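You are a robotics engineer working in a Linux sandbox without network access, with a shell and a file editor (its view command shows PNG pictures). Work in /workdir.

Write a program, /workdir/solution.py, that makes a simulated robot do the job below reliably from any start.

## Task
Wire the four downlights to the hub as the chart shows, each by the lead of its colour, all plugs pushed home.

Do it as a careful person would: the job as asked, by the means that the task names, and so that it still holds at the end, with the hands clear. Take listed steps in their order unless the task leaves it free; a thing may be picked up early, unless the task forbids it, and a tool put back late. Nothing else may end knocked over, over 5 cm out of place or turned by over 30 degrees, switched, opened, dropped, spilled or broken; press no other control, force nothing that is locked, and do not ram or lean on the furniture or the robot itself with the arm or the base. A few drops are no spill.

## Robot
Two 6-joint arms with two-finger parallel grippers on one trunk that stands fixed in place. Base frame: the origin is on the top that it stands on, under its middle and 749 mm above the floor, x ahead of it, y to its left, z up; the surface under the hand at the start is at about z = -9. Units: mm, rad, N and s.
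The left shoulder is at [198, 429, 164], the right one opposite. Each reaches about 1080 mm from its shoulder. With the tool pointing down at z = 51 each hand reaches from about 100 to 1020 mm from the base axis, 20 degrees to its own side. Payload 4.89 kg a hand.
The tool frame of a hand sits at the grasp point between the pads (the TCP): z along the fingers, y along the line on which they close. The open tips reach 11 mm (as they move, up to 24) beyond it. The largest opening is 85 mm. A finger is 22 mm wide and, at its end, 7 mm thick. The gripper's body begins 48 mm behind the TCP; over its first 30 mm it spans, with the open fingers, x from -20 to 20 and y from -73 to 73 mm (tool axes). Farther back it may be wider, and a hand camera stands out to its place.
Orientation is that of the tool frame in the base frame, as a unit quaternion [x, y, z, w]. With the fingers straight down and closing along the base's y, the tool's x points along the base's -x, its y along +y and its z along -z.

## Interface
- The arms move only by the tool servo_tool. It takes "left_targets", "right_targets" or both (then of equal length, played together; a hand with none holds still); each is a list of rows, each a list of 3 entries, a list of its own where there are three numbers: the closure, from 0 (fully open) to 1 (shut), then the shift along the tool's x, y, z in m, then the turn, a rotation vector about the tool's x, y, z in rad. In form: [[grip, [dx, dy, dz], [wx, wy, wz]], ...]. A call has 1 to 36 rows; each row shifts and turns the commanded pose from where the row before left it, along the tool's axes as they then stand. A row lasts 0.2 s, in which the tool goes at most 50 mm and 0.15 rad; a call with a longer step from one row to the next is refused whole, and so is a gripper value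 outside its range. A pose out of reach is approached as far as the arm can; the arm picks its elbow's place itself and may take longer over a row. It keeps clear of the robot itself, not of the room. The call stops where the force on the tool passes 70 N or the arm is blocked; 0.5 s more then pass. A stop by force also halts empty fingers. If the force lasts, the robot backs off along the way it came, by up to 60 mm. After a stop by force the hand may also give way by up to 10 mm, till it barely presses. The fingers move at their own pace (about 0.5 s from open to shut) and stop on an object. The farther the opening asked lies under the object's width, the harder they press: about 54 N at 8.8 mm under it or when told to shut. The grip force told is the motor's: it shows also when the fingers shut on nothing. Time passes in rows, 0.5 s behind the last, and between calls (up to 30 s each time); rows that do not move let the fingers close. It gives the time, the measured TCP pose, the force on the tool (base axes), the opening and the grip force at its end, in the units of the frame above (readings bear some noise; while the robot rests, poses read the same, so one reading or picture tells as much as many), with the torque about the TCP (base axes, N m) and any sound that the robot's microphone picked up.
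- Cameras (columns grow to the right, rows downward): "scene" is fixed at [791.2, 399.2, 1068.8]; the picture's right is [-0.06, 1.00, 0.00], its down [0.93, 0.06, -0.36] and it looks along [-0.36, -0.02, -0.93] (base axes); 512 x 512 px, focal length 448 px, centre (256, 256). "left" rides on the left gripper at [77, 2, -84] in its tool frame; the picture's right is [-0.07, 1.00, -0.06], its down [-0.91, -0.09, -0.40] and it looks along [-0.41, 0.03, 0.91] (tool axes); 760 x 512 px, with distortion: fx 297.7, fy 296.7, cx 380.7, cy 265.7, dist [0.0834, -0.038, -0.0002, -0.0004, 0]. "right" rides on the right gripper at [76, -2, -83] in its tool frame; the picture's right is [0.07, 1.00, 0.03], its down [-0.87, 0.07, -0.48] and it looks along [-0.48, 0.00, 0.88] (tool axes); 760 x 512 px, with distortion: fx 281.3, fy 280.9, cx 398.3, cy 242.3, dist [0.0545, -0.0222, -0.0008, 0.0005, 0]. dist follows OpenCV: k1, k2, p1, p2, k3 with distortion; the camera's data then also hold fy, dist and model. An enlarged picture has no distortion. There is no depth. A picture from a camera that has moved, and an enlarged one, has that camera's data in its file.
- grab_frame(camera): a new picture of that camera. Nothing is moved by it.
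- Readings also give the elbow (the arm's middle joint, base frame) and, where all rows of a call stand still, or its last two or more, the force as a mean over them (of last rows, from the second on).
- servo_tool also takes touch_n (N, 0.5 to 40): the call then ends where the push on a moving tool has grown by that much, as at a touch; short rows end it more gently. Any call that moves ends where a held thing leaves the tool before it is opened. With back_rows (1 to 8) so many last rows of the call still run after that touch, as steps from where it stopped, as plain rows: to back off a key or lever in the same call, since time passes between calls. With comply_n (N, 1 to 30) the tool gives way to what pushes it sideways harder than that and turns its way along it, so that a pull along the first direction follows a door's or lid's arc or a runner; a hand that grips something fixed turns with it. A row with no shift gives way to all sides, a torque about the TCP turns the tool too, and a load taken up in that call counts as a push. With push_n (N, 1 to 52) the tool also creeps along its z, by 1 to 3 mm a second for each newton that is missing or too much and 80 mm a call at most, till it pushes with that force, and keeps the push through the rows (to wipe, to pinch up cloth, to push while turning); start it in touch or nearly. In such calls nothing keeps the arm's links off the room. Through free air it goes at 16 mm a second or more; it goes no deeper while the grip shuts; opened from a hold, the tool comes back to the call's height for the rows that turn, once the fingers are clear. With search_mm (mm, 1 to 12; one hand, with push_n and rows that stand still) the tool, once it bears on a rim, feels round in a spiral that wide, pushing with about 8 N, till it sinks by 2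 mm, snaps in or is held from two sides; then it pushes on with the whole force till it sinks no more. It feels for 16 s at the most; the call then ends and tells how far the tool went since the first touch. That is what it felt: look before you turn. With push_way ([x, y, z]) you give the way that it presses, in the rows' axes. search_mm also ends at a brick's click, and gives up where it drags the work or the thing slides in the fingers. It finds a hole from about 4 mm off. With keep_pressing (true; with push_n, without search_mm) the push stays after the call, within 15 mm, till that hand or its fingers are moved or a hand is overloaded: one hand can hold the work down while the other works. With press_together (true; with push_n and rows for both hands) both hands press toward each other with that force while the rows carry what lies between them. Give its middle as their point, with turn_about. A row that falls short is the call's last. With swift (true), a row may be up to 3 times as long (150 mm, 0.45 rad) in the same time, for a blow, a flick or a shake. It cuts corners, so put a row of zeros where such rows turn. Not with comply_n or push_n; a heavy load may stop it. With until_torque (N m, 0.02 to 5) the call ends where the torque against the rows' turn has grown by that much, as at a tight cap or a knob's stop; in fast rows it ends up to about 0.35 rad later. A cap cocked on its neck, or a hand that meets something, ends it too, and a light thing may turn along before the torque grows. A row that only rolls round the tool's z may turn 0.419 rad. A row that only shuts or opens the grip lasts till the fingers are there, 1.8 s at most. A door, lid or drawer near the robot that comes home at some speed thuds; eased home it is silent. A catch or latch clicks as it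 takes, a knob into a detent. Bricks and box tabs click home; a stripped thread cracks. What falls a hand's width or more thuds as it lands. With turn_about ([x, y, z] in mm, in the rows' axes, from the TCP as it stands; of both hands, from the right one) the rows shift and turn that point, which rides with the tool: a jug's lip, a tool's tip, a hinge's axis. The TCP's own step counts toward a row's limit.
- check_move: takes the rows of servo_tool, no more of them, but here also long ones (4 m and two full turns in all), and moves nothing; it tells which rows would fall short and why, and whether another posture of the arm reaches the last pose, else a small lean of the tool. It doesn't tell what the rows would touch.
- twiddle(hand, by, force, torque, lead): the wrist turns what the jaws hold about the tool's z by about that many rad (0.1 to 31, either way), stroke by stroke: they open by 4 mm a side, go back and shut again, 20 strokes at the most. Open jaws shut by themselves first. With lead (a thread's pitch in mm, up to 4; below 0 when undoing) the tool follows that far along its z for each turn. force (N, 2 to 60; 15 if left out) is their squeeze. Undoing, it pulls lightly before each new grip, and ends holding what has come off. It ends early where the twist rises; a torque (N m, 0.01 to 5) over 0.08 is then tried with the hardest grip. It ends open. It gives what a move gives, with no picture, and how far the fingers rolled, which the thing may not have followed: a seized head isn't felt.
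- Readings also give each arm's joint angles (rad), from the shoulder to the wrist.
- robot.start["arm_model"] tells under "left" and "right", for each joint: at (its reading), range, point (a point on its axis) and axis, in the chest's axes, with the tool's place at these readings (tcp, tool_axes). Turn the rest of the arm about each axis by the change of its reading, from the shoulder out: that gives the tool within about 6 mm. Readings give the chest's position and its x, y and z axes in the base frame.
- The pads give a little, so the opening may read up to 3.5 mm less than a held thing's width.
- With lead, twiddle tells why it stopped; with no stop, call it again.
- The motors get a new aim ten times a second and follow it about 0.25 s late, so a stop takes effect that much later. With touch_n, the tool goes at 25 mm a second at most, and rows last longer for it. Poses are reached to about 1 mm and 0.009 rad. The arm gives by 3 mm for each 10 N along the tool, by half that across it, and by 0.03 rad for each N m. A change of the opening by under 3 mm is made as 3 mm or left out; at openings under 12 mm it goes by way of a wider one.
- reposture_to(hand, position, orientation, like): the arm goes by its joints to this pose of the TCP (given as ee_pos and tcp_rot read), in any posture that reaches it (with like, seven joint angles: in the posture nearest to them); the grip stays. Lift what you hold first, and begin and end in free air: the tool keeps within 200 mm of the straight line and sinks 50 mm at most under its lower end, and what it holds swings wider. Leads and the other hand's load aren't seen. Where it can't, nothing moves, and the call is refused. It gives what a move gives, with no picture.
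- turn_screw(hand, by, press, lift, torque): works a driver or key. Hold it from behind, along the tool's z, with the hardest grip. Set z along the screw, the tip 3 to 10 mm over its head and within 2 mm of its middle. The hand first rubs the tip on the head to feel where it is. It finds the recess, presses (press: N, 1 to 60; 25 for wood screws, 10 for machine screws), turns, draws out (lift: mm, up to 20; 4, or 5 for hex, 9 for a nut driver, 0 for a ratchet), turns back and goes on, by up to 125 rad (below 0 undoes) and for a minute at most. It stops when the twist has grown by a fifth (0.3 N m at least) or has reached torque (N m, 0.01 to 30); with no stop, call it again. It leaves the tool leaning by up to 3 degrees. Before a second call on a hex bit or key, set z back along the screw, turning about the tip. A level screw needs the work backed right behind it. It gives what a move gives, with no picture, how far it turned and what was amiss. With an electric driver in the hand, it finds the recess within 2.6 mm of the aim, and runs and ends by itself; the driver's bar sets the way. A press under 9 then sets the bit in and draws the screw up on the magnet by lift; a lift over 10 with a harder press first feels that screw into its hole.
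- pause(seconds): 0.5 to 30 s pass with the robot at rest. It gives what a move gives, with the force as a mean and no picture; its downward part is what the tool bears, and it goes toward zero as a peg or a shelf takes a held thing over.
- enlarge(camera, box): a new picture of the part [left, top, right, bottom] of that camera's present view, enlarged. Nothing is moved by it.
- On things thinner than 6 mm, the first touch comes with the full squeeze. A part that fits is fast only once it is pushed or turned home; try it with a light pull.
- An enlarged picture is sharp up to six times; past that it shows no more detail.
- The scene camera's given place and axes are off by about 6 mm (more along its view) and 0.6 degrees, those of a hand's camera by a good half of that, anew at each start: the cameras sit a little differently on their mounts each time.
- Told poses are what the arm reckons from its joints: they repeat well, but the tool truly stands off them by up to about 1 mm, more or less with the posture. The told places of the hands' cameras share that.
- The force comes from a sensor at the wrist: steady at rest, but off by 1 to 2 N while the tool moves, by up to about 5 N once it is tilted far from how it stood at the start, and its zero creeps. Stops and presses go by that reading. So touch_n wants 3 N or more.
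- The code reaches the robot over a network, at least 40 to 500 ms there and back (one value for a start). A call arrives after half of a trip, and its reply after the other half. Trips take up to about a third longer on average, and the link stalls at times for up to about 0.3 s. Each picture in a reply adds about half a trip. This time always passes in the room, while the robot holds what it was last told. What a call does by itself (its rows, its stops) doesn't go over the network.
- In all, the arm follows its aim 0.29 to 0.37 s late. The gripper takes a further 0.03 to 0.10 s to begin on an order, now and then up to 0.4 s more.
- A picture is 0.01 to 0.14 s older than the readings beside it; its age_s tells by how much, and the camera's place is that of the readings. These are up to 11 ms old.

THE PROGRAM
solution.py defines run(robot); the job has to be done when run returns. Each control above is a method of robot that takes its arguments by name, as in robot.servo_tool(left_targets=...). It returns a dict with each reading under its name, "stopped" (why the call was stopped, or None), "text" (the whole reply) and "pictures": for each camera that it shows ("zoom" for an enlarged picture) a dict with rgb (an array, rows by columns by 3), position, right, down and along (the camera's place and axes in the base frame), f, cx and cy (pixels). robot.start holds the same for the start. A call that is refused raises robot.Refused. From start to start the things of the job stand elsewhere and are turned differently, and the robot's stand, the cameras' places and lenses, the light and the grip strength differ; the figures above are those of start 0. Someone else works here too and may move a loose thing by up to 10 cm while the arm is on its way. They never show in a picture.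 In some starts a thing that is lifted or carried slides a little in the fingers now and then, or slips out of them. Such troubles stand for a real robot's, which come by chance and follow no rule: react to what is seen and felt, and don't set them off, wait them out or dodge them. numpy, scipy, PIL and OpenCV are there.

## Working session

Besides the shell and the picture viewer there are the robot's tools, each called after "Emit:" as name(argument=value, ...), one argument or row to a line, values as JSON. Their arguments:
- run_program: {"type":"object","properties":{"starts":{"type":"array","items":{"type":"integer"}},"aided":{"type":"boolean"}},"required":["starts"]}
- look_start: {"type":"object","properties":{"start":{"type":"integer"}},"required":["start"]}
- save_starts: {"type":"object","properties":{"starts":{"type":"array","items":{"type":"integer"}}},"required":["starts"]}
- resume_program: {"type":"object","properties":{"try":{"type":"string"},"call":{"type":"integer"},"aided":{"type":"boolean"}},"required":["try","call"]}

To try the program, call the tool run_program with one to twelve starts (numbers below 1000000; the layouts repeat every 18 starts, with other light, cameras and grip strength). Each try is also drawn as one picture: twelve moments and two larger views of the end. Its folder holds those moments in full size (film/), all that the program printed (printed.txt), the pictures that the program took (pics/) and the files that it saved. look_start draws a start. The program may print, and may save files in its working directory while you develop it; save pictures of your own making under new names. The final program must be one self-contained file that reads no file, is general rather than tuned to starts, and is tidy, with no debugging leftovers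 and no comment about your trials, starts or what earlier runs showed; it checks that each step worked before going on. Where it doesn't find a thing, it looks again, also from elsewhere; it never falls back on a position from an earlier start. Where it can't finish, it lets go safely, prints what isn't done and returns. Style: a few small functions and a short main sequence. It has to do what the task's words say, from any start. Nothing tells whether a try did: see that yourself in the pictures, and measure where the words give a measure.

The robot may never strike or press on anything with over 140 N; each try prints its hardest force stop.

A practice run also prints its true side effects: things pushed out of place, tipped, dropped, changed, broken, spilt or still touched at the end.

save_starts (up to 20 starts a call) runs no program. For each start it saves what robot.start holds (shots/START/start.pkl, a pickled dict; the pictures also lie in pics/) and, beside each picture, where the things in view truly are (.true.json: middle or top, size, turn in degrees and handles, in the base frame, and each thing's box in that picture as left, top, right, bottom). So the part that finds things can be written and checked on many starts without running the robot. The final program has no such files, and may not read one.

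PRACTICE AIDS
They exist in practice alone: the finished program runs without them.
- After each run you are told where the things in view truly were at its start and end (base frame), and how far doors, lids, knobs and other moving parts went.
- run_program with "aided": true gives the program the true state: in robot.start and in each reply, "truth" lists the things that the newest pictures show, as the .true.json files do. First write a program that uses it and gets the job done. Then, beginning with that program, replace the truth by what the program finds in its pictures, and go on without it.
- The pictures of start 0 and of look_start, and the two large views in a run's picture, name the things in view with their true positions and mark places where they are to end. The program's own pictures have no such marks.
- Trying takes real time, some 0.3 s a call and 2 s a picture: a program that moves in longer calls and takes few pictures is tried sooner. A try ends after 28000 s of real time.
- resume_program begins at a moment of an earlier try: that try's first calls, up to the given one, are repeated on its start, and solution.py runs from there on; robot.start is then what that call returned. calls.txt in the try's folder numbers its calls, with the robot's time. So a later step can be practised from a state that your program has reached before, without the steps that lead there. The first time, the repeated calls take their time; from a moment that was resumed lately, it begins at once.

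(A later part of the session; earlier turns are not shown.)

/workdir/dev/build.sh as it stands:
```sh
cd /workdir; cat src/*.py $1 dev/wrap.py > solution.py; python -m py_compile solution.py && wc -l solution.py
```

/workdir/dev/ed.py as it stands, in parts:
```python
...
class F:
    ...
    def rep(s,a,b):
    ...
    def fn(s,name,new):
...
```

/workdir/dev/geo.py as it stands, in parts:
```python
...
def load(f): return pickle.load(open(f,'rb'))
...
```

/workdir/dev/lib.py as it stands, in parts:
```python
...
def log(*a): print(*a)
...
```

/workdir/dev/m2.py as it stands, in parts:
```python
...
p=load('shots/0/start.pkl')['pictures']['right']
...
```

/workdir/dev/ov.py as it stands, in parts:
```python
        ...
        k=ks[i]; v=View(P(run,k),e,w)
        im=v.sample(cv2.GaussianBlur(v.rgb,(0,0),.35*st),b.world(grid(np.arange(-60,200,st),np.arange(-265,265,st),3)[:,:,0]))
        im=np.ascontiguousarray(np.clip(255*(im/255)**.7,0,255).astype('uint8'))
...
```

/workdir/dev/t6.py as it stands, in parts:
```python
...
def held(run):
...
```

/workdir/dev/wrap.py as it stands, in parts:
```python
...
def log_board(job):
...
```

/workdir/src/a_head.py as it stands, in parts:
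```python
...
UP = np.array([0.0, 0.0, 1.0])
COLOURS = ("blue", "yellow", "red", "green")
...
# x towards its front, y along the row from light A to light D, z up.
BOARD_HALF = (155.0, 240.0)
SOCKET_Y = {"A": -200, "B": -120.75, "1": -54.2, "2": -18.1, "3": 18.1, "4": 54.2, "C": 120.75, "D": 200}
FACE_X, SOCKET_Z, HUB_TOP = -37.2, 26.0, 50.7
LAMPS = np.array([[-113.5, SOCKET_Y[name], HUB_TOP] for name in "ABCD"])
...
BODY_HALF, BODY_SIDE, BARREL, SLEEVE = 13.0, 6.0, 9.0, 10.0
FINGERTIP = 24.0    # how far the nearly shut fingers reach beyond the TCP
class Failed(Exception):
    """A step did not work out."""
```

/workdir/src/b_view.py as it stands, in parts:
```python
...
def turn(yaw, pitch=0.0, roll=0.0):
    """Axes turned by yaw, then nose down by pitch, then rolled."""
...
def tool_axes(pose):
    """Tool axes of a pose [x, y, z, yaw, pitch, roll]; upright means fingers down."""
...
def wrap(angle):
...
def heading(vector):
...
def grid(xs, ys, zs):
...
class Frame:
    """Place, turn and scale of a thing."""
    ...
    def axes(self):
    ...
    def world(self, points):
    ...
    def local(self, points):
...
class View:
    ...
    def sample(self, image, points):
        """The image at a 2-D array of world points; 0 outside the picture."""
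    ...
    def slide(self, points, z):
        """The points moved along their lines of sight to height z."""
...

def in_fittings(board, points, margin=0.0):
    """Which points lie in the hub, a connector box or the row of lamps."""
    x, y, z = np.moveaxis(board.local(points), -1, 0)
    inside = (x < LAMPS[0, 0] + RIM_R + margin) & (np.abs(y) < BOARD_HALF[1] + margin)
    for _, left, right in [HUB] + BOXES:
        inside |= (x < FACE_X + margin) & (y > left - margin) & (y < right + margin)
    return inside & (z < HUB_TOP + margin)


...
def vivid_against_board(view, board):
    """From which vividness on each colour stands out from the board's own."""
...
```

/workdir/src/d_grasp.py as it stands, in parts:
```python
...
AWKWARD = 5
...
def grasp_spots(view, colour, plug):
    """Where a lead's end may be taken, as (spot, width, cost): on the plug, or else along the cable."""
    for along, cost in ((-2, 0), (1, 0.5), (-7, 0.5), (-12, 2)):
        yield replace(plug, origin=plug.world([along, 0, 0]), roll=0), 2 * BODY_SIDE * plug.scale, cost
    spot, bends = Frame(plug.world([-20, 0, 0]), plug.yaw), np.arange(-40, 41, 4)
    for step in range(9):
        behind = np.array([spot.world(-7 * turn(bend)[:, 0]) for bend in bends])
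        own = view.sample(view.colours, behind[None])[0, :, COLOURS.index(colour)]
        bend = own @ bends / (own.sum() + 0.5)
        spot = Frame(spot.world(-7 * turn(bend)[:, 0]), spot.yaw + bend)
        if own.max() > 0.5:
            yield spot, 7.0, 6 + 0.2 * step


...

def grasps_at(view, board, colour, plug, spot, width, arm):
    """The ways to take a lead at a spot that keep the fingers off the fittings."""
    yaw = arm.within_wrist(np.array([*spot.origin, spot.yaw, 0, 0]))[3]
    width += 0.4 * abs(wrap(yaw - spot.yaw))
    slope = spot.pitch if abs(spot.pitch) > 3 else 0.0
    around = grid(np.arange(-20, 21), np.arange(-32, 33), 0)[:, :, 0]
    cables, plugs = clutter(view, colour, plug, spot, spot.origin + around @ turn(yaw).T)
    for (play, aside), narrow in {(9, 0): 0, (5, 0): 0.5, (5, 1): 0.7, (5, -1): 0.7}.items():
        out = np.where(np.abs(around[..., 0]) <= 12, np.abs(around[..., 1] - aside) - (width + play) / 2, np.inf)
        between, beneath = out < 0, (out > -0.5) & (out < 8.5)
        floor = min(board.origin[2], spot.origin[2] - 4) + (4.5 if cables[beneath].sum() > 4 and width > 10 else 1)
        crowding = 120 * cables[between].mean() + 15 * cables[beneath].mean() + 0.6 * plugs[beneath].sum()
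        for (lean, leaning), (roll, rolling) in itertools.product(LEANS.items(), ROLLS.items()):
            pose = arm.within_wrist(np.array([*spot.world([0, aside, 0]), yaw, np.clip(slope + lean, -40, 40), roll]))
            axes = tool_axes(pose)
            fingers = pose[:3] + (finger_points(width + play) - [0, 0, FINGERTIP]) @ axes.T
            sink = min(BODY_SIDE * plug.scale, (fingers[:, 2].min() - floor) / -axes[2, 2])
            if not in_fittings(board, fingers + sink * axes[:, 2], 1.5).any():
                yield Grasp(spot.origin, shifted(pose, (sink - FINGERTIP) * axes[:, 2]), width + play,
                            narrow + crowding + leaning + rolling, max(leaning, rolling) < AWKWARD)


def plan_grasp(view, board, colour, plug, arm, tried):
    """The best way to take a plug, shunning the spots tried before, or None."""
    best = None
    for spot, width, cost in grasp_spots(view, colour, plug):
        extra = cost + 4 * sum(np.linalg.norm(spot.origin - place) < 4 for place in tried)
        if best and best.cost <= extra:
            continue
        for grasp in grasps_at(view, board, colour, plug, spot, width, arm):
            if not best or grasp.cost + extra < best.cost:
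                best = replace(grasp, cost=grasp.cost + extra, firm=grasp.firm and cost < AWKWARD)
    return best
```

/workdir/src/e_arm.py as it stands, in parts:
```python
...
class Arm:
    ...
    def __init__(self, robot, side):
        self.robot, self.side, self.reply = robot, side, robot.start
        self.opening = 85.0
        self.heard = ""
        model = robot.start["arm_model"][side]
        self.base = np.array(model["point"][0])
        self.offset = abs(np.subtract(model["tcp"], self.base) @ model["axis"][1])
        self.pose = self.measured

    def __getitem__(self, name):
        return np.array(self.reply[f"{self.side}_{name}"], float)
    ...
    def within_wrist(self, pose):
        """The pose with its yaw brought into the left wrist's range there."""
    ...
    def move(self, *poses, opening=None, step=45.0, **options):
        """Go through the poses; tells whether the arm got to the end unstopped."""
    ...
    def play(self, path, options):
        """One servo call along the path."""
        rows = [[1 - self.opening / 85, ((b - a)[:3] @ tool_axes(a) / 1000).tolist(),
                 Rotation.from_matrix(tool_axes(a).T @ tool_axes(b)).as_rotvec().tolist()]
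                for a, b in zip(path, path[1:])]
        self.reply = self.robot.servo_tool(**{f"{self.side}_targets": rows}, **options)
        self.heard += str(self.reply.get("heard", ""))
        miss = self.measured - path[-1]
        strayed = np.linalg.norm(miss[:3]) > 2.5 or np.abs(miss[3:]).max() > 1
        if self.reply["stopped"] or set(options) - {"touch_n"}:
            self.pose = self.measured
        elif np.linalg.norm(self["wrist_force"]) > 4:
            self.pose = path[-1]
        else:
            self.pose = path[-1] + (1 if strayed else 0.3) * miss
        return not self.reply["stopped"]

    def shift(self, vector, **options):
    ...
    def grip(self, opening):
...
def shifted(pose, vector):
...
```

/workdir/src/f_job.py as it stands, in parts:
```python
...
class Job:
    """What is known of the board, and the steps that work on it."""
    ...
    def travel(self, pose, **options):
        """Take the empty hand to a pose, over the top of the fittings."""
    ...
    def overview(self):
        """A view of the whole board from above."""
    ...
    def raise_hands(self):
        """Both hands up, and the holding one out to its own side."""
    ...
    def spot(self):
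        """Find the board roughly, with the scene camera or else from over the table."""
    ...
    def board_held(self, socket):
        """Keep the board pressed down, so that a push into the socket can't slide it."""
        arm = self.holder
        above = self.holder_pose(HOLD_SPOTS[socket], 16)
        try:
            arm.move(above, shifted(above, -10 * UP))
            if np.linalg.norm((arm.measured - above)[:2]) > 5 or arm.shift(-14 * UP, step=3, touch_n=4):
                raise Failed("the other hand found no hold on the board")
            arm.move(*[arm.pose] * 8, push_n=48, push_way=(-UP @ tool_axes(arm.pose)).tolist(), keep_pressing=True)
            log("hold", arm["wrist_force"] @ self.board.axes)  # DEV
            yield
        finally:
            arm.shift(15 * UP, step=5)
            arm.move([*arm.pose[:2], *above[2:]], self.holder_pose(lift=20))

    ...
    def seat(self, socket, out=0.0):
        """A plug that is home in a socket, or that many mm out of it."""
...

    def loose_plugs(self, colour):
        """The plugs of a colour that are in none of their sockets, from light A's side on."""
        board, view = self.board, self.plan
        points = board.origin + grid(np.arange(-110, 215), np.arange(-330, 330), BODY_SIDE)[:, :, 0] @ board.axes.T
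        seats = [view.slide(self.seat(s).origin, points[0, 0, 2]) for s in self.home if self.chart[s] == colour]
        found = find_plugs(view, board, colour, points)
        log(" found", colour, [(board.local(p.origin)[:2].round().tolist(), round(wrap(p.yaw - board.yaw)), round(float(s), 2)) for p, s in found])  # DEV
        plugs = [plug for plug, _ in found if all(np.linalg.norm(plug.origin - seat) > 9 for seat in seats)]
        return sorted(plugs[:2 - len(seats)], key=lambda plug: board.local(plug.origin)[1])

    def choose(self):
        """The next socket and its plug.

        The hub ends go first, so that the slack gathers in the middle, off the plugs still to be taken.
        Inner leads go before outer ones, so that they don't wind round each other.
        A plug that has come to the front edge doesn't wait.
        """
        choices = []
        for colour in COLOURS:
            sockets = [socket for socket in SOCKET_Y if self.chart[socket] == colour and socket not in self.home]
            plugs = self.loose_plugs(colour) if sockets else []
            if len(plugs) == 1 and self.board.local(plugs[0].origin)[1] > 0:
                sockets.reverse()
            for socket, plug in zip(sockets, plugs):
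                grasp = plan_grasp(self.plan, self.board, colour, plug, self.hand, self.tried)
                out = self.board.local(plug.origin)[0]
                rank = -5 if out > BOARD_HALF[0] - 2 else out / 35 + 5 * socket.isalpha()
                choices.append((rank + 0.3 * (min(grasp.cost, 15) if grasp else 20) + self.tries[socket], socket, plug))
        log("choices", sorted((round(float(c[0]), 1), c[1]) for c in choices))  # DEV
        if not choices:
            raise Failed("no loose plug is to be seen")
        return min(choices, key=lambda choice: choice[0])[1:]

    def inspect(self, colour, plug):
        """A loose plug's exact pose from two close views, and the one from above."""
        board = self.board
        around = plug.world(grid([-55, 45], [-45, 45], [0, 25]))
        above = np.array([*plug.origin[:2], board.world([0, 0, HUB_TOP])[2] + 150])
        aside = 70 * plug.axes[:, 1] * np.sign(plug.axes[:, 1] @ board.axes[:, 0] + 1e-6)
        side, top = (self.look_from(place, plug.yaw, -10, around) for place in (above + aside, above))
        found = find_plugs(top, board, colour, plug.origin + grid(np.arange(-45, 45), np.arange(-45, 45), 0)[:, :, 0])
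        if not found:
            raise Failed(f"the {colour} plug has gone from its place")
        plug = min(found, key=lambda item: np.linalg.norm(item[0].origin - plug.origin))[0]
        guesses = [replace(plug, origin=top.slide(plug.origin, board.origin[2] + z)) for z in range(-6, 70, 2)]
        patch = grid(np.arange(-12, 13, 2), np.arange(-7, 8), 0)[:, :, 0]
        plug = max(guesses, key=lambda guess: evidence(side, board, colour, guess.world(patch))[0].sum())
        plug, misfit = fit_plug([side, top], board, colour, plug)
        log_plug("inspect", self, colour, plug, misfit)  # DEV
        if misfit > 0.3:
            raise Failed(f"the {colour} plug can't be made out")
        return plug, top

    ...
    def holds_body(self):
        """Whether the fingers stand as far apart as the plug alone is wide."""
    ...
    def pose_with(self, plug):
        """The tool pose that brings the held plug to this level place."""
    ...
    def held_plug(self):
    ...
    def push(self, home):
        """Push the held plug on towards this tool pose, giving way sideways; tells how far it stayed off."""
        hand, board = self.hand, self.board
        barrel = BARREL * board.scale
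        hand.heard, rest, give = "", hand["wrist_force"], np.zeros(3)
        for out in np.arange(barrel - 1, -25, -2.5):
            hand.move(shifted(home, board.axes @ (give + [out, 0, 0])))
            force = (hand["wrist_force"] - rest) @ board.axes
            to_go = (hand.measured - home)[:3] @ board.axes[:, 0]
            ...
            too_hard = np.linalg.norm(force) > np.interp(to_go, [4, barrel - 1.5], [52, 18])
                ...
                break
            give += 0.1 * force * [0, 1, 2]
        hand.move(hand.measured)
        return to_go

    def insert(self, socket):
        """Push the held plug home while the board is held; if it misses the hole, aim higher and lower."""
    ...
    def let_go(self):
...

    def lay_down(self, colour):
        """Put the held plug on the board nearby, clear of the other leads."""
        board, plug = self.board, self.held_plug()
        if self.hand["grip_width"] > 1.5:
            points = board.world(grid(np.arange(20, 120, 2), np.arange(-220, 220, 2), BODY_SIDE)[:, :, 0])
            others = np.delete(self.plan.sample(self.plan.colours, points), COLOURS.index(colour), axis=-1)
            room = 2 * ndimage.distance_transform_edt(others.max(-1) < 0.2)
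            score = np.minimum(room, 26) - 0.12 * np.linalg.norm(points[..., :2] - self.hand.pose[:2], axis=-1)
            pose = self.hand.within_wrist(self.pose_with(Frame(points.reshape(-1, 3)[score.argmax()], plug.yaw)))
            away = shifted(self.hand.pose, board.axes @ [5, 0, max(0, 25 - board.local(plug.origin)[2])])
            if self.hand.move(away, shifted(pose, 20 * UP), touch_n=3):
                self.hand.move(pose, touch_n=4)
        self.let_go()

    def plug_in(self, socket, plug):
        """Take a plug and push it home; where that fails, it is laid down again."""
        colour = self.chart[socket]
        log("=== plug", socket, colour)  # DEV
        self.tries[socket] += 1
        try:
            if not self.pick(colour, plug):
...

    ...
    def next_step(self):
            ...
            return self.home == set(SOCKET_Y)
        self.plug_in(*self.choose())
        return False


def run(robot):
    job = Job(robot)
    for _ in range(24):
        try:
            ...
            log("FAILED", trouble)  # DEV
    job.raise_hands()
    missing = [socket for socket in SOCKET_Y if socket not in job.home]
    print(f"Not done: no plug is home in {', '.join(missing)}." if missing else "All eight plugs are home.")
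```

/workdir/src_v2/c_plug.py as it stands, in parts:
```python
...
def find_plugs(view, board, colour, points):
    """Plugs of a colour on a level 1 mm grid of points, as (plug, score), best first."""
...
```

```bash
cd /workdir && export PYTHONPATH=dev:$PYTHONPATH; grep -E "found yellow|FAILED|=== plug A|inspect yellow" runs/015_start0/log.txt | tail -32 | head -14 | cut -c1-230; grep -E "found yellow|FAILED|=== plug|inspect yellow" runs/014_start10/log.txt | head -24| cut -c1-200; python - <<'E'
from lib import *
import glob,re
# distribution of real / false plug scores
real=[];false=[]
for run in sorted(glob.glob('runs/01[345]_*')):
    o,yaw,s,e,w=load(f'{run}/cal.pkl'); b=Frame(o,yaw,s)
    for k,c,l in re.findall(r'^\[(\d+) [\d.]+\]  found (\w+) (.*)',open(run+'/log.txt').read(),re.M):
        T=load(f'{run}/p{int(k):03d}.pkl')['truth']
        ps=[b.local(np.array(t['centre'])) for t in T if t['name']==c+' plug']
        for xy,a,sc in eval(l):
            d=min([np.linalg.norm(p[:2]-xy) for p in ps]+[99])
            (real if d<14 else false).append((sc,run[5:],k,c,xy,round(d)))
print(len(real),sorted(real)[:1],np.percentile([r[0] for r in real],[.5,1,2,5,10,50]))
print([r for r in sorted(real) if r[4][0]>-15][:14])
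print(len(false),[f for f in sorted(false)[::-1] if f[1]!='015_start12'][:14])
E
```

```text
[269 493.5] FAILED the yellow plug has gone from its place
[271 498.4]  found yellow [([-22.0, -17.0], 180, 0.8), ([131.0, 21.0], 160, 0.52), ([25.0, -11.0], 10, 0.48), ([162.0, 7.0], -30, 0.47), ([80.0, 11.0], -170, 0.46)]
[271 498.4] === plug A yellow
[275 503.1] FAILED the yellow plug has gone from its place
[277 506.3]  found yellow [([-22.0, -17.0], 180, 0.8), ([116.0, 22.0], 20, 0.48), ([25.0, -11.0], 10, 0.47), ([161.0, 7.0], -30, 0.47), ([79.0, 11.0], -170, 0.45)]
[277 506.3] === plug A yellow
[281 512.5] FAILED the yellow plug has gone from its place
[283 517.4]  found yellow [([-22.0, -17.0], 180, 0.8), ([115.0, 22.0], 20, 0.48), ([161.0, 7.0], -30, 0.46), ([82.0, 12.0], -170, 0.46), ([29.0, -9.0], 20, 0.46)]
[283 517.4] === plug A yellow
[287 523.7] FAILED the yellow plug has gone from its place
[289 528.6]  found yellow [([-22.0, -17.0], 180, 0.8), ([22.0, -12.0], 10, 0.49), ([114.0, 22.0], 20, 0.48), ([162.0, 7.0], -30, 0.47), ([80.0, 11.0], -170, 0.45)]
[289 528.6] === plug A yellow
[293 535.2] inspect yellow [-20.19 -16.72  27.22] [-176.18   -2.37    8.96] 0.0 true [-0.22  0.57 -0.56] tilt 89
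[300 550.3] FAILED the plug didn't get to socket A
[25 42.2]  found yellow [([129.0, -139.0], -50, 0.99), ([138.0, 190.0], 90, 0.96), ([81.0, -46.0], -100, 0.46), ([109.0, 39.0], 60, 0.46), ([94.0, -97.0], 130, 0.44), ([136.0, 123.0], -90, 0.43)]
[25 42.2] === plug 2 yellow
[29 47.6] inspect yellow [137.92 188.56   6.47] [89.53  0.46 -9.02] 0.0 true [-0.19  0.52 -0.9 ] tilt 90
[53 93.9]  found yellow [([129.0, -154.0], -10, 0.98), ([-25.0, -20.0], -180, 0.8), ([90.0, -24.0], 60, 0.52), ([50.0, -97.0], -110, 0.51), ([69.0, -52.0], 70, 0.48), ([67.0, -64.0], -120, 0.43)]
[53 93.9] === plug 3 red
[80 147.4]  found yellow [([168.0, -162.0], -80, 0.98), ([-25.0, -19.0], -180, 0.81), ([162.0, -114.0], 90, 0.52), ([110.0, 5.0], -40, 0.51), ([50.0, 24.0], -170, 0.47), ([153.0, -82.0], 100, 0.45)]
[80 147.4] === plug 4 green
[106 196.2]  found yellow [([167.0, -152.0], -80, 0.97), ([-25.0, -19.0], -180, 0.81), ([160.0, -95.0], 90, 0.52), ([113.0, 14.0], -30, 0.5), ([155.0, -78.0], 100, 0.49)]
[106 196.2] === plug 1 blue
[133 245.7]  found yellow [([168.0, -152.0], -80, 0.97), ([-25.0, -18.0], -180, 0.8), ([162.0, -105.0], 90, 0.51), ([21.0, -6.0], 30, 0.51), ([110.0, 14.0], -30, 0.48), ([88.0, 29.0], 140, 0.47)]
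[133 245.7] === plug C green
[160 290.7]  found yellow [([168.0, -152.0], -80, 0.98), ([-26.0, -19.0], -180, 0.8), ([44.0, 25.0], 50, 0.53), ([162.0, -95.0], 90, 0.52), ([25.0, -8.0], -110, 0.5), ([116.0, 5.0], -40, 0.48)]
[160 290.7] === plug D red
[187 336.8]  found yellow [([168.0, -150.0], -80, 0.96), ([-25.0, -18.0], 180, 0.81), ([57.0, 35.0], 30, 0.58), ([162.0, -96.0], 90, 0.54), ([28.0, 1.0], -110, 0.48), ([44.0, 30.0], 50, 0.46)]
[187 336.8] === plug A yellow
[191 342.2] inspect yellow [ 171.36 -152.67   -3.15] [-82.04  -1.51   2.48] 0.01 true [-1.05 -0.46 -2.24] tilt 89
[194 347.8] FAILED something is in the way of the yellow plug
[196 351.5]  found yellow [([168.0, -149.0], -80, 0.97), ([-26.0, -19.0], 180, 0.8), ([56.0, 36.0], 30, 0.57), ([162.0, -97.0], 90, 0.54), ([27.0, 1.0], -110, 0.45), ([107.0, 3.0], -60, 0.44)]
[196 351.5] === plug A yellow
[200 356.8] inspect yellow [ 171.63 -151.66   -3.7 ] [-81.97  -0.83   0.77] 0.01 true [-0.37 -0.2  -1.63] tilt 89
[203 363.1] FAILED something is in the way of the yellow plug
[205 367.0]  found yellow [([168.0, -148.0], -80, 0.97), ([-26.0, -18.0], 180, 0.81), ([55.0, 36.0], 30, 0.56), ([162.0, -98.0], 90, 0.53), ([11.0, -13.0], -130, 0.5), ([43.0, 31.0], 50, 0.43)]
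[205 367.0] === plug A yellow
[209 372.4] inspect yellow [ 171.02 -151.11   -4.49] [-82.26   0.95  -9.81] 0.0 true [-0.44 -0.38 -0.75] tilt 88
2280 [(0.41, '013_start5', '305', 'yellow', [-14.0, -17.0], 10)] [0.54 0.67 0.73 0.78 0.8  0.94]
[(0.41, '013_start5', '305', 'yellow', [-14.0, -17.0], 10), (0.41, '013_start5', '357', 'yellow', [-14.0, -19.0], 10), (0.41, '013_start5', '375', 'yellow', [-14.0, -19.0], 10), (0.42, '013_start5', '339', 'yellow', [-11.0, -18.0], 13), (0.46, '013_start1', '196', 'red', [89.0, 141.0], 7), (0.49, '013_start1', '169', 'red', [92.0, 141.0], 9), (0.49, '013_start8', '134', 'red', [110.0, -160.0], 10), (0.58, '014_start4', '160', 'green', [19.0, 36.0], 4), (0.65, '013_start8', '134', 'green', [30.0, -151.0], 2), (0.65, '013_start8', '143', 'green', [29.0, -152.0], 1), (0.66, '013_start8', '77', 'green', [31.0, -130.0], 1), (0.68, '013_start8', '155', 'green', [25.0, -154.0], 2), (0.73, '014_start4', '174', 'blue', [50.0, -26.0], 4), (0.74, '013_start7', '118', 'blue', [64.0, 144.0], 2)]
2332 [(1.0, '014_start4', '25', 'red', [81.0, 160.0], 18), (0.99, '014_start4', '52', 'red', [81.0, 160.0], 18), (0.99, '014_start4', '52', 'green', [41.0, 187.0], 19), (0.99, '014_start1', '79', 'red', [96.0, 147.0], 16), (0.99, '014_start1', '52', 'red', [96.0, 147.0], 16), (0.99, '014_start1', '25', 'red', [125.0, -164.0], 25), (0.99, '014_start1', '199', 'red', [97.0, 160.0], 15), (0.99, '013_start6', '90', 'yellow', [140.0, 190.0], 22), (0.99, '013_start6', '81', 'yellow', [140.0, 190.0], 22), (0.99, '013_start6', '53', 'yellow', [140.0, 190.0], 22), (0.99, '013_start6', '132', 'yellow', [140.0, 190.0], 22), (0.98, '014_start4', '78', 'green', [41.0, 187.0], 19), (0.98, '014_start4', '52', 'blue', [-4.0, 164.0], 18), (0.98, '014_start4', '25', 'green',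 [41.0, 187.0], 19)]
```

```bash
cd /workdir && export PYTHONPATH=dev:$PYTHONPATH; cp -r src src_v3; cat dev/ed.py; cat > dev/e8.py <<'E'
from ed import F
with F('a_head.py') as f:
    f.rep("BOARD_HALF = (155.0, 240.0)","BOARD_HALF, BOARD_THICK = (155.0, 240.0), 11.0")
with F('b_view.py') as f:
    f.rep('''def in_fittings(''','''def beyond_edge(board, points):
    """How far the points lie outside the board's outline."""
    return (np.abs(board.local(points)[..., :2]) - BOARD_HALF).max(-1)


def in_fittings(''')
with F('e_arm.py') as f:
    f.rep('''np.linalg.norm(self["wrist_force"]) > 4''','''np.linalg.norm(self["wrist_force"]) > 8''')
    f.rep('''        self.pose = self.measured

    def __getitem__''','''        self.pose = self.first_pose = self.measured

    def __getitem__''')
with F('d_grasp.py') as f:
    f.rep('''        floor = min(board.origin[2], spot.origin[2] - 4) + (4.5 if cables[beneath].sum() > 4 and width > 10 else 1)
''','''        floor = board.origin[2] + (4.5 if on_body and cables[beneath].sum() > 4 else 1)
''')
    f.rep('''            sink = min(BODY_SIDE * plug.scale, (fingers[:, 2].min() - floor) / -axes[2, 2])
            if not in_fittings(board, fingers + sink * axes[:, 2], 1.5).any():''','''            room = fingers[:, 2] - floor + BOARD_THICK * (beyond_edge(board, fingers) > 2)
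            sink = min(BODY_SIDE * plug.scale if on_body else 20, room.min() / -axes[2, 2])
            if (sink > -2 or not on_body) and not in_fittings(board, fingers + sink * axes[:, 2], 1.5).any():''')
    f.rep('''def grasps_at(view, board, colour, plug, spot, width, arm):''','''def grasps_at(view, board, colour, plug, spot, on_body, arm):''')
    f.rep('''    width += 0.4 * abs(wrap(yaw - spot.yaw))''','''    width = (2 * BODY_SIDE * plug.scale if on_body else 7) + 0.4 * abs(wrap(yaw - spot.yaw))''')
    f.rep("narrow + crowding + leaning + rolling, max(leaning, rolling) < AWKWARD)","narrow + crowding + leaning + rolling, on_body and max(leaning, rolling) < AWKWARD)")
    f.rep('''as (spot, width, cost): on the plug, or else along the cable."""''','''as (spot, on_body, cost): on the plug, or else along the cable."""''')
    f.rep("roll=0), 2 * BODY_SIDE * plug.scale, cost","roll=0), True, cost")
    f.rep("yield spot, 7.0, 6 + 0.2 * step","yield spot, False, 6 + 0.2 * step")
    f.rep("for spot, width, cost in grasp_spots","for spot, on_body, cost in grasp_spots")
    f.rep("plug, spot, width, arm):\n            if not best","plug, spot, on_body, arm):\n            if not best")
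    f.rep("replace(grasp, cost=grasp.cost + extra, firm=grasp.firm and cost < AWKWARD)","replace(grasp, cost=grasp.cost + extra)")
with F('f_job.py') as f:
    f.rep("arm.shift(15 * UP, step=5)","arm.shift(35 * UP, step=7)")
    f.fn('loose_plugs','''    def overhang(self, colour):
        """The place just before a cable runs over the board's edge, pointing along it, or None."""
        board, view = self.board, self.plan
        points = board.world(grid(np.arange(-20, 170), np.arange(-255, 255), 2)[:, :, 0])
        own, beyond = view.sample(view.colours, points)[..., COLOURS.index(colour)] > 0.5, beyond_edge(board, points)
        inner, outer = (points[own & (np.abs(beyond - offset) < 2)] for offset in (-14, 6))
        pairs = sorted(itertools.product(inner, outer), key=lambda pair: np.linalg.norm(pair[1] - pair[0]))
        return Frame(pairs[0][0], heading(pairs[0][1] - pairs[0][0]), board.scale) if pairs else None

    def is_loose(self, plug, view):
        """Whether a plug in a view is none of those that are home."""
        seats = [view.slide(self.seat(socket).origin, plug.origin[2]) for socket in self.home]
        return all(np.linalg.norm(plug.origin - seat) > 9 for seat in seats)

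    def loose_plugs(self, colour, count):
        """Up to so many loose plugs of a colour, from light A's side on.

        Doubtful ones count only if the lead's end can't be hanging over the edge.
        """
        board, view = self.board, self.plan
        points = board.origin + grid(np.arange(-110, 215), np.arange(-330, 330), BODY_SIDE)[:, :, 0] @ board.axes.T
        least = 0.62 if self.overhang(colour) else 0
        found = find_plugs(view, board, colour, points)
        log(" found", colour, [(board.local(p.origin)[:2].round().tolist(), round(wrap(p.yaw - board.yaw)), round(float(s), 2)) for p, s in found])  # DEV
        plugs = [plug for plug, score in found if score > least and self.is_loose(plug, view)]
        return sorted(plugs[:count], key=lambda plug: board.local(plug.origin)[1])
''')
    f.fn('choose','''    def choose(self):
        """The next socket, and its plug or None where that is out of sight.

        The hub ends go first, so that the slack gathers in the middle, off the plugs still to be taken;
        the lead nearest to the edge is the first to be tied down. Of the lights the inner one of each
        side comes first, as the outer one's cable covers that side. What is hard to get at waits.
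        """
        choices = []
        for colour in COLOURS:
            sockets = [socket for socket in SOCKET_Y if self.chart[socket] == colour and socket not in self.home]
            plugs = self.loose_plugs(colour, len(sockets)) if sockets else []
            places = self.board.local(np.reshape([plug.origin for plug in plugs], (-1, 3)))
            if len(plugs) == 1 and places[0, 1] > 0:
                sockets.reverse()
            from_edge = np.sum(BOARD_HALF[0] - places[:, 0]) / 2
            for socket, plug in itertools.zip_longest(sockets, plugs):
                grasp = plug and plan_grasp(self.plan, self.board, colour, plug, self.hand, self.tried)
                rank = 5 + "BACD".index(socket) if socket.isalpha() else from_edge / 35
                trouble = 0.3 * grasp.cost if grasp and grasp.firm else 8
                choices.append((rank + trouble + 1.5 * self.tries[socket], socket, plug))
        log("choices", sorted((round(float(c[0]), 1), c[1]) for c in choices))  # DEV
        return min(choices, key=lambda choice: choice[0])[1:]
''')
    f.rep('''        if not found:
            raise Failed(f"the {colour} plug has gone from its place")
        plug = min(found, key=lambda item: np.linalg.norm(item[0].origin - plug.origin))[0]
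''','''        found = [(score - np.linalg.norm(seen.origin - plug.origin) / 50, seen)
                 for seen, score in found if self.is_loose(seen, top)]
        if not found:
            raise Failed(f"the {colour} plug has gone from its place")
        plug = max(found, key=lambda item: item[0])[1]
''')
    f.fn('pick','''    def close_on(self, colour, plug, view):
        """Shut the fingers on a lead's end as the view shows it; gives the grasp."""
        hand = self.hand
        grasp = plan_grasp(view, self.board, colour, plug, hand, self.tried)
        if not grasp:
            raise Failed(f"the fingers can't get at the {colour} lead")
        log("grasp", plug.local(grasp.pose[:3]), grasp.pose[3:] - [plug.yaw, 0, 0], grasp.opening, grasp.cost, grasp.firm)  # DEV
        self.tried.append(grasp.spot)
        down = tool_axes(grasp.pose)[:, 2]
        self.travel(shifted(grasp.pose, -65 * down), opening=grasp.opening)
        hand.move(grasp.pose, touch_n=7)
        short = (grasp.pose - hand.measured)[:3] @ down
        log("down", short, hand.measured - grasp.pose, hand["wrist_force"], hand["grip_width"])  # DEV
        if short > 6:
            hand.shift(-30 * down)
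            raise Failed(f"something is in the way of the {colour} lead")
        hand.grip(0)
        return grasp

    def pick(self, colour, plug):
        """Take a plug; tells whether the grasp is good enough to plug it in."""
        hand = self.hand
        plug, view = self.inspect(colour, plug)
        grasp = self.close_on(colour, plug, view)
        pose, diagonal = hand.measured, hand["grip_width"] / (2 * BODY_SIDE * plug.scale * np.sqrt(2))
        self.held = Frame((plug.origin - pose[:3]) @ turn(*pose[3:]) * [1, 0, 1], 0, plug.scale, plug.pitch - pose[4])
        if abs(plug.roll - pose[5]) > 15 and diagonal > 0.8:    # taken by two edges
            self.held.roll = np.sign(plug.roll - pose[5]) * (45 - np.degrees(np.arccos(min(1, diagonal))))
        if diagonal < 0.5:                                      # taken by the cable
            self.held = Frame(np.array([self.held.origin[0], 0, BODY_SIDE - 1 - FINGERTIP]), 0, plug.scale)
        log("gripped", hand["grip_width"], self.held.origin, self.held.pitch, hand["wrist_force"])  # DEV
        return grasp.firm and self.holds_body()

    def haul(self, colour):
        """Draw a lead whose end lies or hangs beside the board back on to it, by its cable."""
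        hand, board, place = self.hand, self.board, self.overhang(colour)
        if not place:
            raise Failed(f"a {colour} plug is not to be seen")
        self.close_on(colour, place, self.plan)
        way = board.world([0, np.clip(board.local(place.origin)[1], -120, 120), 2]) - place.origin
        start, end = hand.pose, shifted(hand.pose, way * min(1, 150 / np.linalg.norm(way)))
        log("haul", board.local(place.origin), wrap(place.yaw - board.yaw), hand["grip_width"])  # DEV
        hand.move(shifted(start, 25 * UP), shifted(end, 90 * UP), shifted(end, 15 * UP), step=20, touch_n=4)
        self.let_go()
''')
    f.rep('''            give += 0.1 * force * [0, 1, 2]
''','''            give += 0.1 * force * [0, 1, 2]
        if "snap" in hand.heard:
            hand.shift(-4 * board.axes[:, 0], step=2)
            log("  push", 0, (hand.measured - home)[:3] @ board.axes, (hand["wrist_force"] - rest) @ board.axes, "more")  # DEV
''')
    f.fn('lay_down','''    def lay_down(self, colour):
        """Put the held plug on the board nearby, clear of the other leads."""
        hand, board, plug = self.hand, self.board, self.held_plug()
        points = board.world(grid(np.arange(20, 120, 2), np.arange(-210, 210, 2), BODY_SIDE)[:, :, 0])
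        others = np.delete(self.plan.sample(self.plan.colours, points), COLOURS.index(colour), axis=-1)
        room = 2 * ndimage.distance_transform_edt(others.max(-1) < 0.2)
        score = np.minimum(room, 26) - 0.12 * np.linalg.norm(points[..., :2] - hand.pose[:2], axis=-1)
        pose = hand.within_wrist(self.pose_with(Frame(points.reshape(-1, 3)[score.argmax()], plug.yaw)))
        away = shifted(hand.pose, board.axes @ [5, 0, max(0, 25 - board.local(plug.origin)[2])])
        if hand.move(away, shifted(pose, 20 * UP), touch_n=3):
            hand.move(pose, touch_n=4)
        self.let_go()
''')
    f.rep('''        log("=== plug", socket, colour)  # DEV
        self.tries[socket] += 1
''','')
    f.rep('''        self.plug_in(*self.choose())
        return False
''','''        socket, plug = self.choose()
        log("=== plug", socket, self.chart[socket])  # DEV
        self.tries[socket] += 1
        if plug and (self.tries[socket] % 2 or beyond_edge(self.board, plug.origin) < 6):
            self.plug_in(socket, plug)
        else:
            self.haul(self.chart[socket])
        return False
''')
    f.rep("range(24)","range(30)")
    f.rep('''    job.raise_hands()
    missing''','''    job.raise_hands()
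    job.hand.move([*job.hand.first_pose[:2], job.hand.pose[2], *job.hand.first_pose[3:]])
    missing''')
E
python dev/e8.py; cat dev/m2.py | head -30; sed -n 200,210p runs/015_start0/calls.txt | cut -c1-150; grep -n "survey" runs/014_start10/log.txt | tail -8 | cut -c1-40;  grep "found yellow" runs/014_start10/log.txt | tail -8 | cut -c1-100
```

```text
import re
class F:
    def __init__(s,p): s.p='/workdir/src/'+p; s.t=open(s.p).read()
    def __enter__(s): return s
    def __exit__(s,*a):
        if a[0] is None: open(s.p,'w').write(s.t)
    def rep(s,a,b):
        assert s.t.count(a)==1,(s.t.count(a),a); s.t=s.t.replace(a,b)
    def fn(s,name,new):
        m=re.search(r'^( *)def '+name+r'\(.*?(?=\n+(?: {0,%d}\S)|\Z)'%len(re.search(r'^( *)def '+name+r'\(',s.t,re.M).group(1)),s.t,re.M|re.S)
        tail=s.t[m.end():]
        s.t=s.t[:m.start()]+new.strip('\n')+(tail if new.strip() else tail.lstrip('\n'))
        if not s.t.endswith('\n'): s.t+='\n'
from geo import *
a=np.radians(136); u=np.array([np.cos(a),np.sin(a),0]); n=np.array([np.sin(a),-np.cos(a),0]); c=np.array([463,307,0.])
p=load('shots/0/start.pkl')['pictures']['right']
p2=pic_of('runs/004_start0/s0.pkl')
ims=[]
for p in (p,p2):
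    im=ortho(p,c+[0,0,2.5],u,n,(-300,0),(-260,200),1/2)
    for x in range(-300,0,10): cv2.line(im,((x+300)*2,0),((x+300)*2,12 if x%50 else 920),(255,0,255),1)
    for y in range(-260,200,10): cv2.line(im,(0,(y+260)*2),(12 if y%50 else 1560,(y+260)*2),(255,0,255),1)
    ims.append(im)
Image.fromarray(np.hstack(ims)).save('v/m.png')
import glob
for i in range(18):
    t={x['name']:x for x in json.load(open(f'shots/{i}/pics/000_scene.true.json'))['things']}
    b=t['downlight board']; ch=t['wiring chart']; a=np.radians(b['yaw']); u=np.array([np.cos(a),np.sin(a),0]); n=np.array([np.sin(a),-np.cos(a),0])
    a=np.radians(ch['yaw']); cu=np.array([np.cos(a),np.sin(a),0]); cn=np.array([np.sin(a),-np.cos(a),0])
    C=np.array(ch['centre'])-cu*ch['size'][0]/2+cn*ch['size'][1]/2-b['centre']
    s=b['size'][0]/475
    P=[(x['name'][0],int((np.array(x['centre'])-b['centre'])@u/s),int((np.array(x['centre'])-b['centre'])@n/s)) for x in json.load(open(f'shots/{i}/pics/000_scene.true.json'))['things'] if 'plug' in x['name']]
    print(i,'chart corner rel. to board corner',round(C@u+b['size'][0]/2),round(C@n+b['size'][1]/2),' '.join(f'{a}{b},{c}' for a,b,c in P))
200 368.2 s servo_tool
201 369.2 s servo_tool
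202 370.1 s servo_tool
203 371.4 s servo_tool
204 374.3 s servo_tool
205 375.9 s servo_tool
206 377.4 s servo_tool
207 379.9 s servo_tool
208 379.9 s enlarge
209 385.4 s servo_tool
210 385.4 s enlarge
280:[279 495.0] survey [ True  True  Tru
288:[285 505.8] survey [ True  True  Tru
296:[291 516.6] survey [ True  True  Tru
304:[297 527.4] survey [ True  True  Tru
312:[303 538.2] survey [ True  True  Tru
320:[309 549.0] survey [ True  True  Tru
328:[315 560.0] survey [ True  True  Tru
336:[321 570.8] survey [ True  True  Tru
[279 495.0]  found yellow [([-27.0, -18.0], 180, 0.79), ([162.0, -9.0], -30, 0.57), ([59.0, 35.0], 3
[285 505.8]  found yellow [([-27.0, -18.0], 180, 0.8), ([161.0, -8.0], -30, 0.59), ([59.0, 35.0], 30
[291 516.6]  found yellow [([-27.0, -18.0], 180, 0.81), ([162.0, -9.0], -30, 0.59), ([59.0, 35.0], 3
[297 527.4]  found yellow [([-27.0, -18.0], 180, 0.8), ([162.0, -9.0], -30, 0.59), ([60.0, 35.0], 30
[303 538.2]  found yellow [([-27.0, -18.0], 180, 0.8), ([162.0, -9.0], -30, 0.58), ([59.0, 35.0], 30
[309 549.0]  found yellow [([-27.0, -18.0], 180, 0.8), ([162.0, -8.0], -30, 0.58), ([60.0, 35.0], 30
[315 560.0]  found yellow [([-27.0, -18.0], 180, 0.8), ([162.0, -9.0], -30, 0.59), ([60.0, 35.0], 30
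[321 570.8]  found yellow [([-27.0, -18.0], 180, 0.8), ([161.0, -8.0], -30, 0.6), ([60.0, 35.0], 30,
```

```bash
cd /workdir && export PYTHONPATH=dev:$PYTHONPATH; sed -i 's/least = 0.62 if/least = 0.68 if/' src/f_job.py; cat > dev/res.py <<'E'
# res.py RUN HOME : build a solution that resumes a run
import sys,pickle,base64,os
from lib import *
run,home=sys.argv[1:3]
st=load(f'/workdir/runs/{run}/start.pkl'); cal=load(f'/workdir/runs/{run}/cal.pkl')
def plain(d): return {k:(np.asarray(v).tolist() if isinstance(v,np.ndarray) else v) for k,v in d.items() if k not in('rgb','truth','text','pictures')}
s=plain(st); pics={c:(plain(p),p['rgb'].shape) for c,p in st['pictures'].items()}
open('/tmp/res.py','w').write(f'''
_S={s!r}
_S['pictures']={{c:dict(p,rgb=np.zeros(sh,'uint8'),position=np.array(p['position'])) for c,(p,sh) in {pics!r}.items()}}
_init=Job.__init__
def _new(self,robot):
    now=robot.start; robot.start=_S; _init(self,robot)
    r=robot.pause(seconds=0.5)
    for a in (self.hand,self.holder): a.reply=r; a.pose=a.measured; a.opening=float(a["grip_width"])
    self.board=Frame(np.array({cal[0].tolist()}),{float(cal[1])},{float(cal[2])}); self.eye.error=np.array({cal[3].tolist()}); self.eye.white=np.array({cal[4].tolist()})
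    self.hub_top=self.board.world([0,0,HUB_TOP])[2]; self.lamp_marks=LAMPS.copy()
    self.eye.vivid=vivid_against_board(self.overview(),self.board)
    self.chart=dict(zip(SOCKET_Y,"yellow blue blue yellow red green green red".split())); self.home=set("{home}"); log_board(self)
Job.__init__=_new
''')
os.system('sh dev/build.sh /tmp/res.py')
E
python dev/res.py 015_start0 1234BCD
```

```text
1056 solution.py
```

Emit:
resume_program(
  try="015_start0",
  call=207,
  aided=true,
)

```text
start 0: the program ran to its end; ended at 500 s after 58 calls; force stops 0; side effects: none; picture: runs/016_start0/film.png
truly, at the start (base frame, mm): blue lead middle [519.0, 339.0, 5.0]; blue plug middle [656.0, 216.0, 9.0], turned -7.0 degrees; blue plug middle [362.0, 432.0, 9.0], turned 166.0 degrees; yellow lead middle [544.0, 409.0, 5.0]; yellow plug middle [681.0, 290.0, 9.0], turned -52.0 degrees; yellow plug middle [418.0, 544.0, 9.0], turned -116.0 degrees; red lead middle [574.0, 416.0, 4.0]; red plug middle [654.0, 268.0, 10.0], turned 103.0 degrees; red plug middle [435.0, 462.0, 9.0], turned 173.0 degrees; green lead middle [472.0, 343.0, 5.0]; green plug middle [604.0, 217.0, 9.0], turned 164.0 degrees; green plug middle [341.0, 471.0, 9.0], turned 9.0 degrees; wiring chart middle [325.0, 11.0, 122.0], turned 138.0 degrees; downlight board middle [463.0, 307.0, 22.0], turned 136.0 degrees
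truly, at the end (base frame, mm): blue lead middle [536.0, 298.0, 17.0]; blue plug middle [537.0, 203.0, 29.0], turned -45.0 degrees; blue plug middle [489.0, 249.0, 30.0], turned -76.0 degrees; yellow lead middle [576.0, 284.0, 22.0]; yellow plug middle [595.0, 147.0, 29.0], turned -65.0 degrees; yellow plug middle [462.0, 275.0, 29.0], turned -41.0 degrees; red lead middle [419.0, 435.0, 15.0]; red plug middle [436.0, 300.0, 28.0], turned -147.0 degrees; red plug middle [304.0, 428.0, 29.0], turned 112.0 degrees; green lead middle [449.0, 359.0, 15.0]; green plug middle [410.0, 326.0, 30.0], turned -24.0 degrees; green plug middle [361.0, 373.0, 29.0], turned -43.0 degrees; wiring chart middle [325.0, 11.0, 122.0], turned 138.0 degrees
All eight plugs are home.
```

```bash
cd /workdir && export PYTHONPATH=dev:$PYTHONPATH; grep -vE "found|survey|choices" runs/016_start0/log.txt | cut -c1-150 | sed -E 's/ +/ /g'; sed -i 's/np.arange(-60,200,st)/np.arange(-60,215,st)/' dev/ov.py; python dev/ov.py 4 1.3 016_start0
```

```text
[3 381.9] board [463.03 306.59 3.02] 45.94 1.01 err [-2.34 -0.72 2.39 -0.12 -0.23 -0.09] white [1. 0.98 1.01] [0.28 0.34 0.38 0.21] ([466.0, 305.
[5 382.9] === plug A yellow
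[5 382.9] grasp [-2. -0. 22.72] [-0. 0. 0.] 21.14 0.0 True
[7 392.7] down -0.32 [ 0.21 0.3 -0.32 0.32 0.11 0.04] [0. 0.7 0.3] 21.2
[8 393.8] haul [143. 13. 2.] -10.62 2.0
[9 404.6] > stopped in row 14 (left hand): the force on the tool changed by as much as was asked; the commanded pose now l
[13 413.6] === plug A yellow
[13 413.6] grasp [-2. -0. 22.72] [349.51 0. 0. ] 25.33 0.0 True
[15 422.0] down 0.38 [ 0.19 -0.2 0.38 -0.3 -0.23 -0.02] [0.1 0.6 0.7] 24.8
[16 423.1] haul [143. 37. 2.] -26.57 2.8
[17 428.3] > left hand out of reach, approached as far as the arm can: row 7 (row 7: joint 6 at its end (1 is at the should
[21 435.9] === plug A yellow
[25 440.6] inspect yellow [113.33 16.47 6.49] [-87.15 1.21 10.79] 0.0 true [-0.02 0.44 -0.59] tilt 90
[25 440.6] grasp [-2.38 3.41 17.86] [0. 0. 0.] 21.14 0.0 True
[27 445.6] down 0.08 [ 0.1 0.52 0.08 -0. -0.11 0.04] [-0.2 0.5 0.8] 21.6
[28 446.7] gripped 12.8 [ 2.25 -0. -18.62] 1.32 [-0.5 0.4 1. ]
[29 461.6] carried [0.72 0.41 0.5 ]
[30 461.6] held yellow [ 8.78 -199.52 59.32] [179.88 0.12 0.02] 0.02 [0.77 0.16 0.09] slid 0.8 hook 0.0 12.8 true [-1.2 0. -1.02] tilt 91
[33 467.6] > stopped in row 5 (right hand): the force on the tool changed by as much as was asked; the commanded pose now l
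[34 469.9] hold [-14.8 5.89 47.5 ]
[36 471.8] push 8.1 [ 7.96 -0.29 0.22] [0.36 0.2 0.2 ] 
[37 472.7] push 5.6 [6.76 0.23 0.62] [ 2.75 -0.41 -0.3 ] 
[38 473.6] push 3.1 [ 4.35 -0.43 0.32] [ 6.11 -2.18 -1.1 ] 
[39 474.5] push 0.6 [ 2.29 -0.46 -0.08] [ 7.95 -1.79 -0.7 ] 
[40 475.4] > heard: snap
[40 475.4] push -1.9 [ 0.03 -0.55 0.02] [ 7.95 -1.79 0. ] snap
[41 476.6] push 0 [-0.74 -0.32 0.12] [15.59 -1.95 -1. ] more
[50 487.7] verify A [0.11 0.5 0. ] 0.01
[50 487.7] verify B [ 0.4 0.67 -0. ] 0.01
[52 489.5] verify 1 [0.24 1.17 0. ] 0.01
[52 489.5] verify 2 [-0.55 0.82 0. ] 0.0
[52 489.5] verify 3 [-0.84 0.25 0. ] 0.0
[52 489.5] verify 4 [-0.65 0. 0. ] 0.0
[54 491.4] verify C [-0.91 0.35 -0. ] 0.02
[54 491.4] verify D [-0.67 0.72 0. ] 0.0
[58 500.1] cpu 2.22
```

View /workdir/v/m.png

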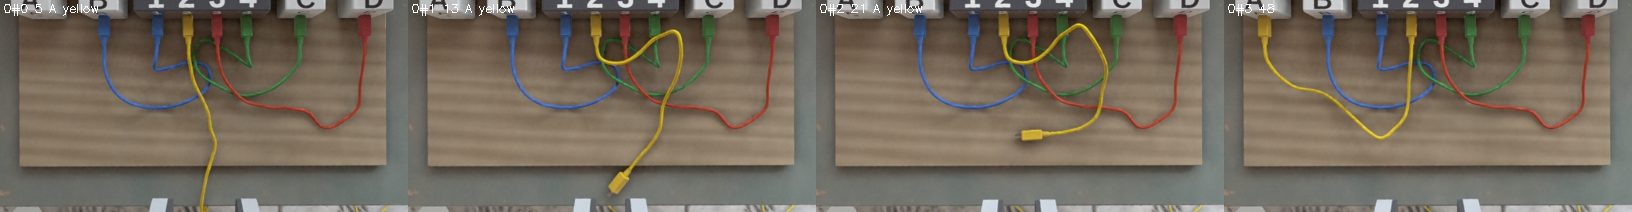

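```bash
cd /workdir && export PYTHONPATH=dev:$PYTHONPATH; cat > dev/e9.py <<'E'
from ed import F
with F('e_arm.py') as f:
    f.fn('within_wrist','''    def within_wrist(self, pose, unwind=True):
        """The pose with its yaw brought into the left wrist's range there, if need be by a full turn."""
        wrist = (pose[:3] - 240 * tool_axes(pose)[:, 2] - self.base)[:2]
        middle = 180 + heading(wrist) + np.degrees(np.arcsin(min(1, self.offset / np.linalg.norm(wrist))))
        twist = 20 + wrap(pose[3] - middle - 20) if unwind else pose[3] - middle
        return np.array([*pose[:3], middle + np.clip(twist, -168, 171), *pose[4:]])
''')
with F('f_job.py') as f:
    f.rep('''        way = board.world([0, np.clip(board.local(place.origin)[1], -120, 120), 2]) - place.origin
        start, end = hand.pose, shifted(hand.pose, way * min(1, 150 / np.linalg.norm(way)))
''','''        way = board.world([10, np.clip(board.local(place.origin)[1], -120, 120), 2]) - place.origin
        end = hand.within_wrist(shifted(hand.pose, way * min(1, 150 / np.linalg.norm(way))), unwind=False)
''')
    f.rep("hand.move(shifted(start, 25 * UP), shifted(end, 90 * UP), shifted(end, 15 * UP), step=20, touch_n=4)","hand.move(shifted(hand.pose, 25 * UP), shifted(end, 90 * UP), shifted(end, 35 * UP), step=20, touch_n=4)")
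    f.rep('''        pose = hand.within_wrist(self.pose_with(Frame(points.reshape(-1, 3)[score.argmax()], plug.yaw)))
''','''        place = Frame(points.reshape(-1, 3)[score.argmax()], plug.yaw)
        pose = hand.within_wrist(self.pose_with(place), unwind=False)
''')
E
python dev/e9.py; python dev/res.py 014_start10 1234BCD; grep -E "snap|=== " runs/014_start10/log.txt | grep -v push | cut -c1-50 | tr '\n' ' '
```

```text
1058 solution.py
[25 42.2] === plug 2 yellow [46 84.4]   > heard: snap [53 93.9] === plug 3 red [73 137.8]   > heard: snap [80 147.4] === plug 4 green [99 186.4]   > heard: snap [106 196.2] === plug 1 blue [126 236.5]   > heard: snap [133 245.7] === plug C green [153 280.8]   > heard: snap [160 290.7] === plug D red [180 325.4]   > heard: snap [187 336.8] === plug A yellow [196 351.5] === plug A yellow [205 367.0] === plug A yellow [216 385.7] === plug B blue [236 421.6]   > heard: snap | hardest press of bas [243 430.4] === plug A yellow [249 441.1] === plug A yellow [255 451.9] === plug A yellow [261 462.6] === plug A yellow [267 473.4] === plug A yellow [273 484.2] === plug A yellow [279 495.0] === plug A yellow [285 505.8] === plug A yellow [291 516.6] === plug A yellow [297 527.4] === plug A yellow [303 538.2] === plug A yellow [309 549.0] === plug A yellow [315 560.0] === plug A yellow [321 570.8] === plug A yellow 
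```

Emit:
resume_program(
  try="014_start10",
  call=278,
  aided=true,
)

```text
start 10: the program ran to its end; ended at 756 s after 106 calls; force stops 0; side effects: none; picture: runs/017_start10/film.png
truly, at the start (base frame, mm): blue lead middle [616.0, 352.0, 18.0]; blue plug middle [766.0, 238.0, 19.0], turned 137.0 degrees; blue plug middle [512.0, 504.0, 19.0], turned 168.0 degrees; yellow lead middle [643.0, 446.0, 19.0]; yellow plug middle [775.0, 329.0, 19.0], turned 15.0 degrees; yellow plug middle [546.0, 609.0, 19.0], turned -71.0 degrees; red lead middle [667.0, 390.0, 16.0]; red plug middle [794.0, 268.0, 19.0], turned 36.0 degrees; red plug middle [539.0, 513.0, 19.0], turned -9.0 degrees; green lead middle [581.0, 396.0, 16.0]; green plug middle [670.0, 254.0, 19.0], turned -97.0 degrees; green plug middle [476.0, 531.0, 19.0], turned -125.0 degrees; wiring chart middle [296.0, 141.0, 126.0], turned 123.0 degrees; downlight board middle [568.0, 351.0, 34.0], turned 131.0 degrees
truly, at the end (base frame, mm): blue lead middle [618.0, 329.0, 36.0]; blue plug middle [640.0, 231.0, 41.0], turned -49.0 degrees; blue plug middle [593.0, 286.0, 41.0], turned -54.0 degrees; yellow lead middle [653.0, 301.0, 30.0]; yellow plug middle [696.0, 164.0, 42.0], turned 115.0 degrees; yellow plug middle [566.0, 317.0, 41.0], turned 88.0 degrees; red lead middle [546.0, 442.0, 34.0]; red plug middle [541.0, 346.0, 41.0], turned 113.0 degrees; red plug middle [410.0, 500.0, 41.0], turned -53.0 degrees; green lead middle [564.0, 407.0, 31.0]; green plug middle [516.0, 377.0, 41.0], turned -50.0 degrees; green plug middle [466.0, 433.0, 41.0], turned 132.0 degrees; wiring chart middle [304.0, 152.0, 126.0], turned 108.0 degrees
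Trying again: the arm was stopped on its way
All eight plugs are home.
```

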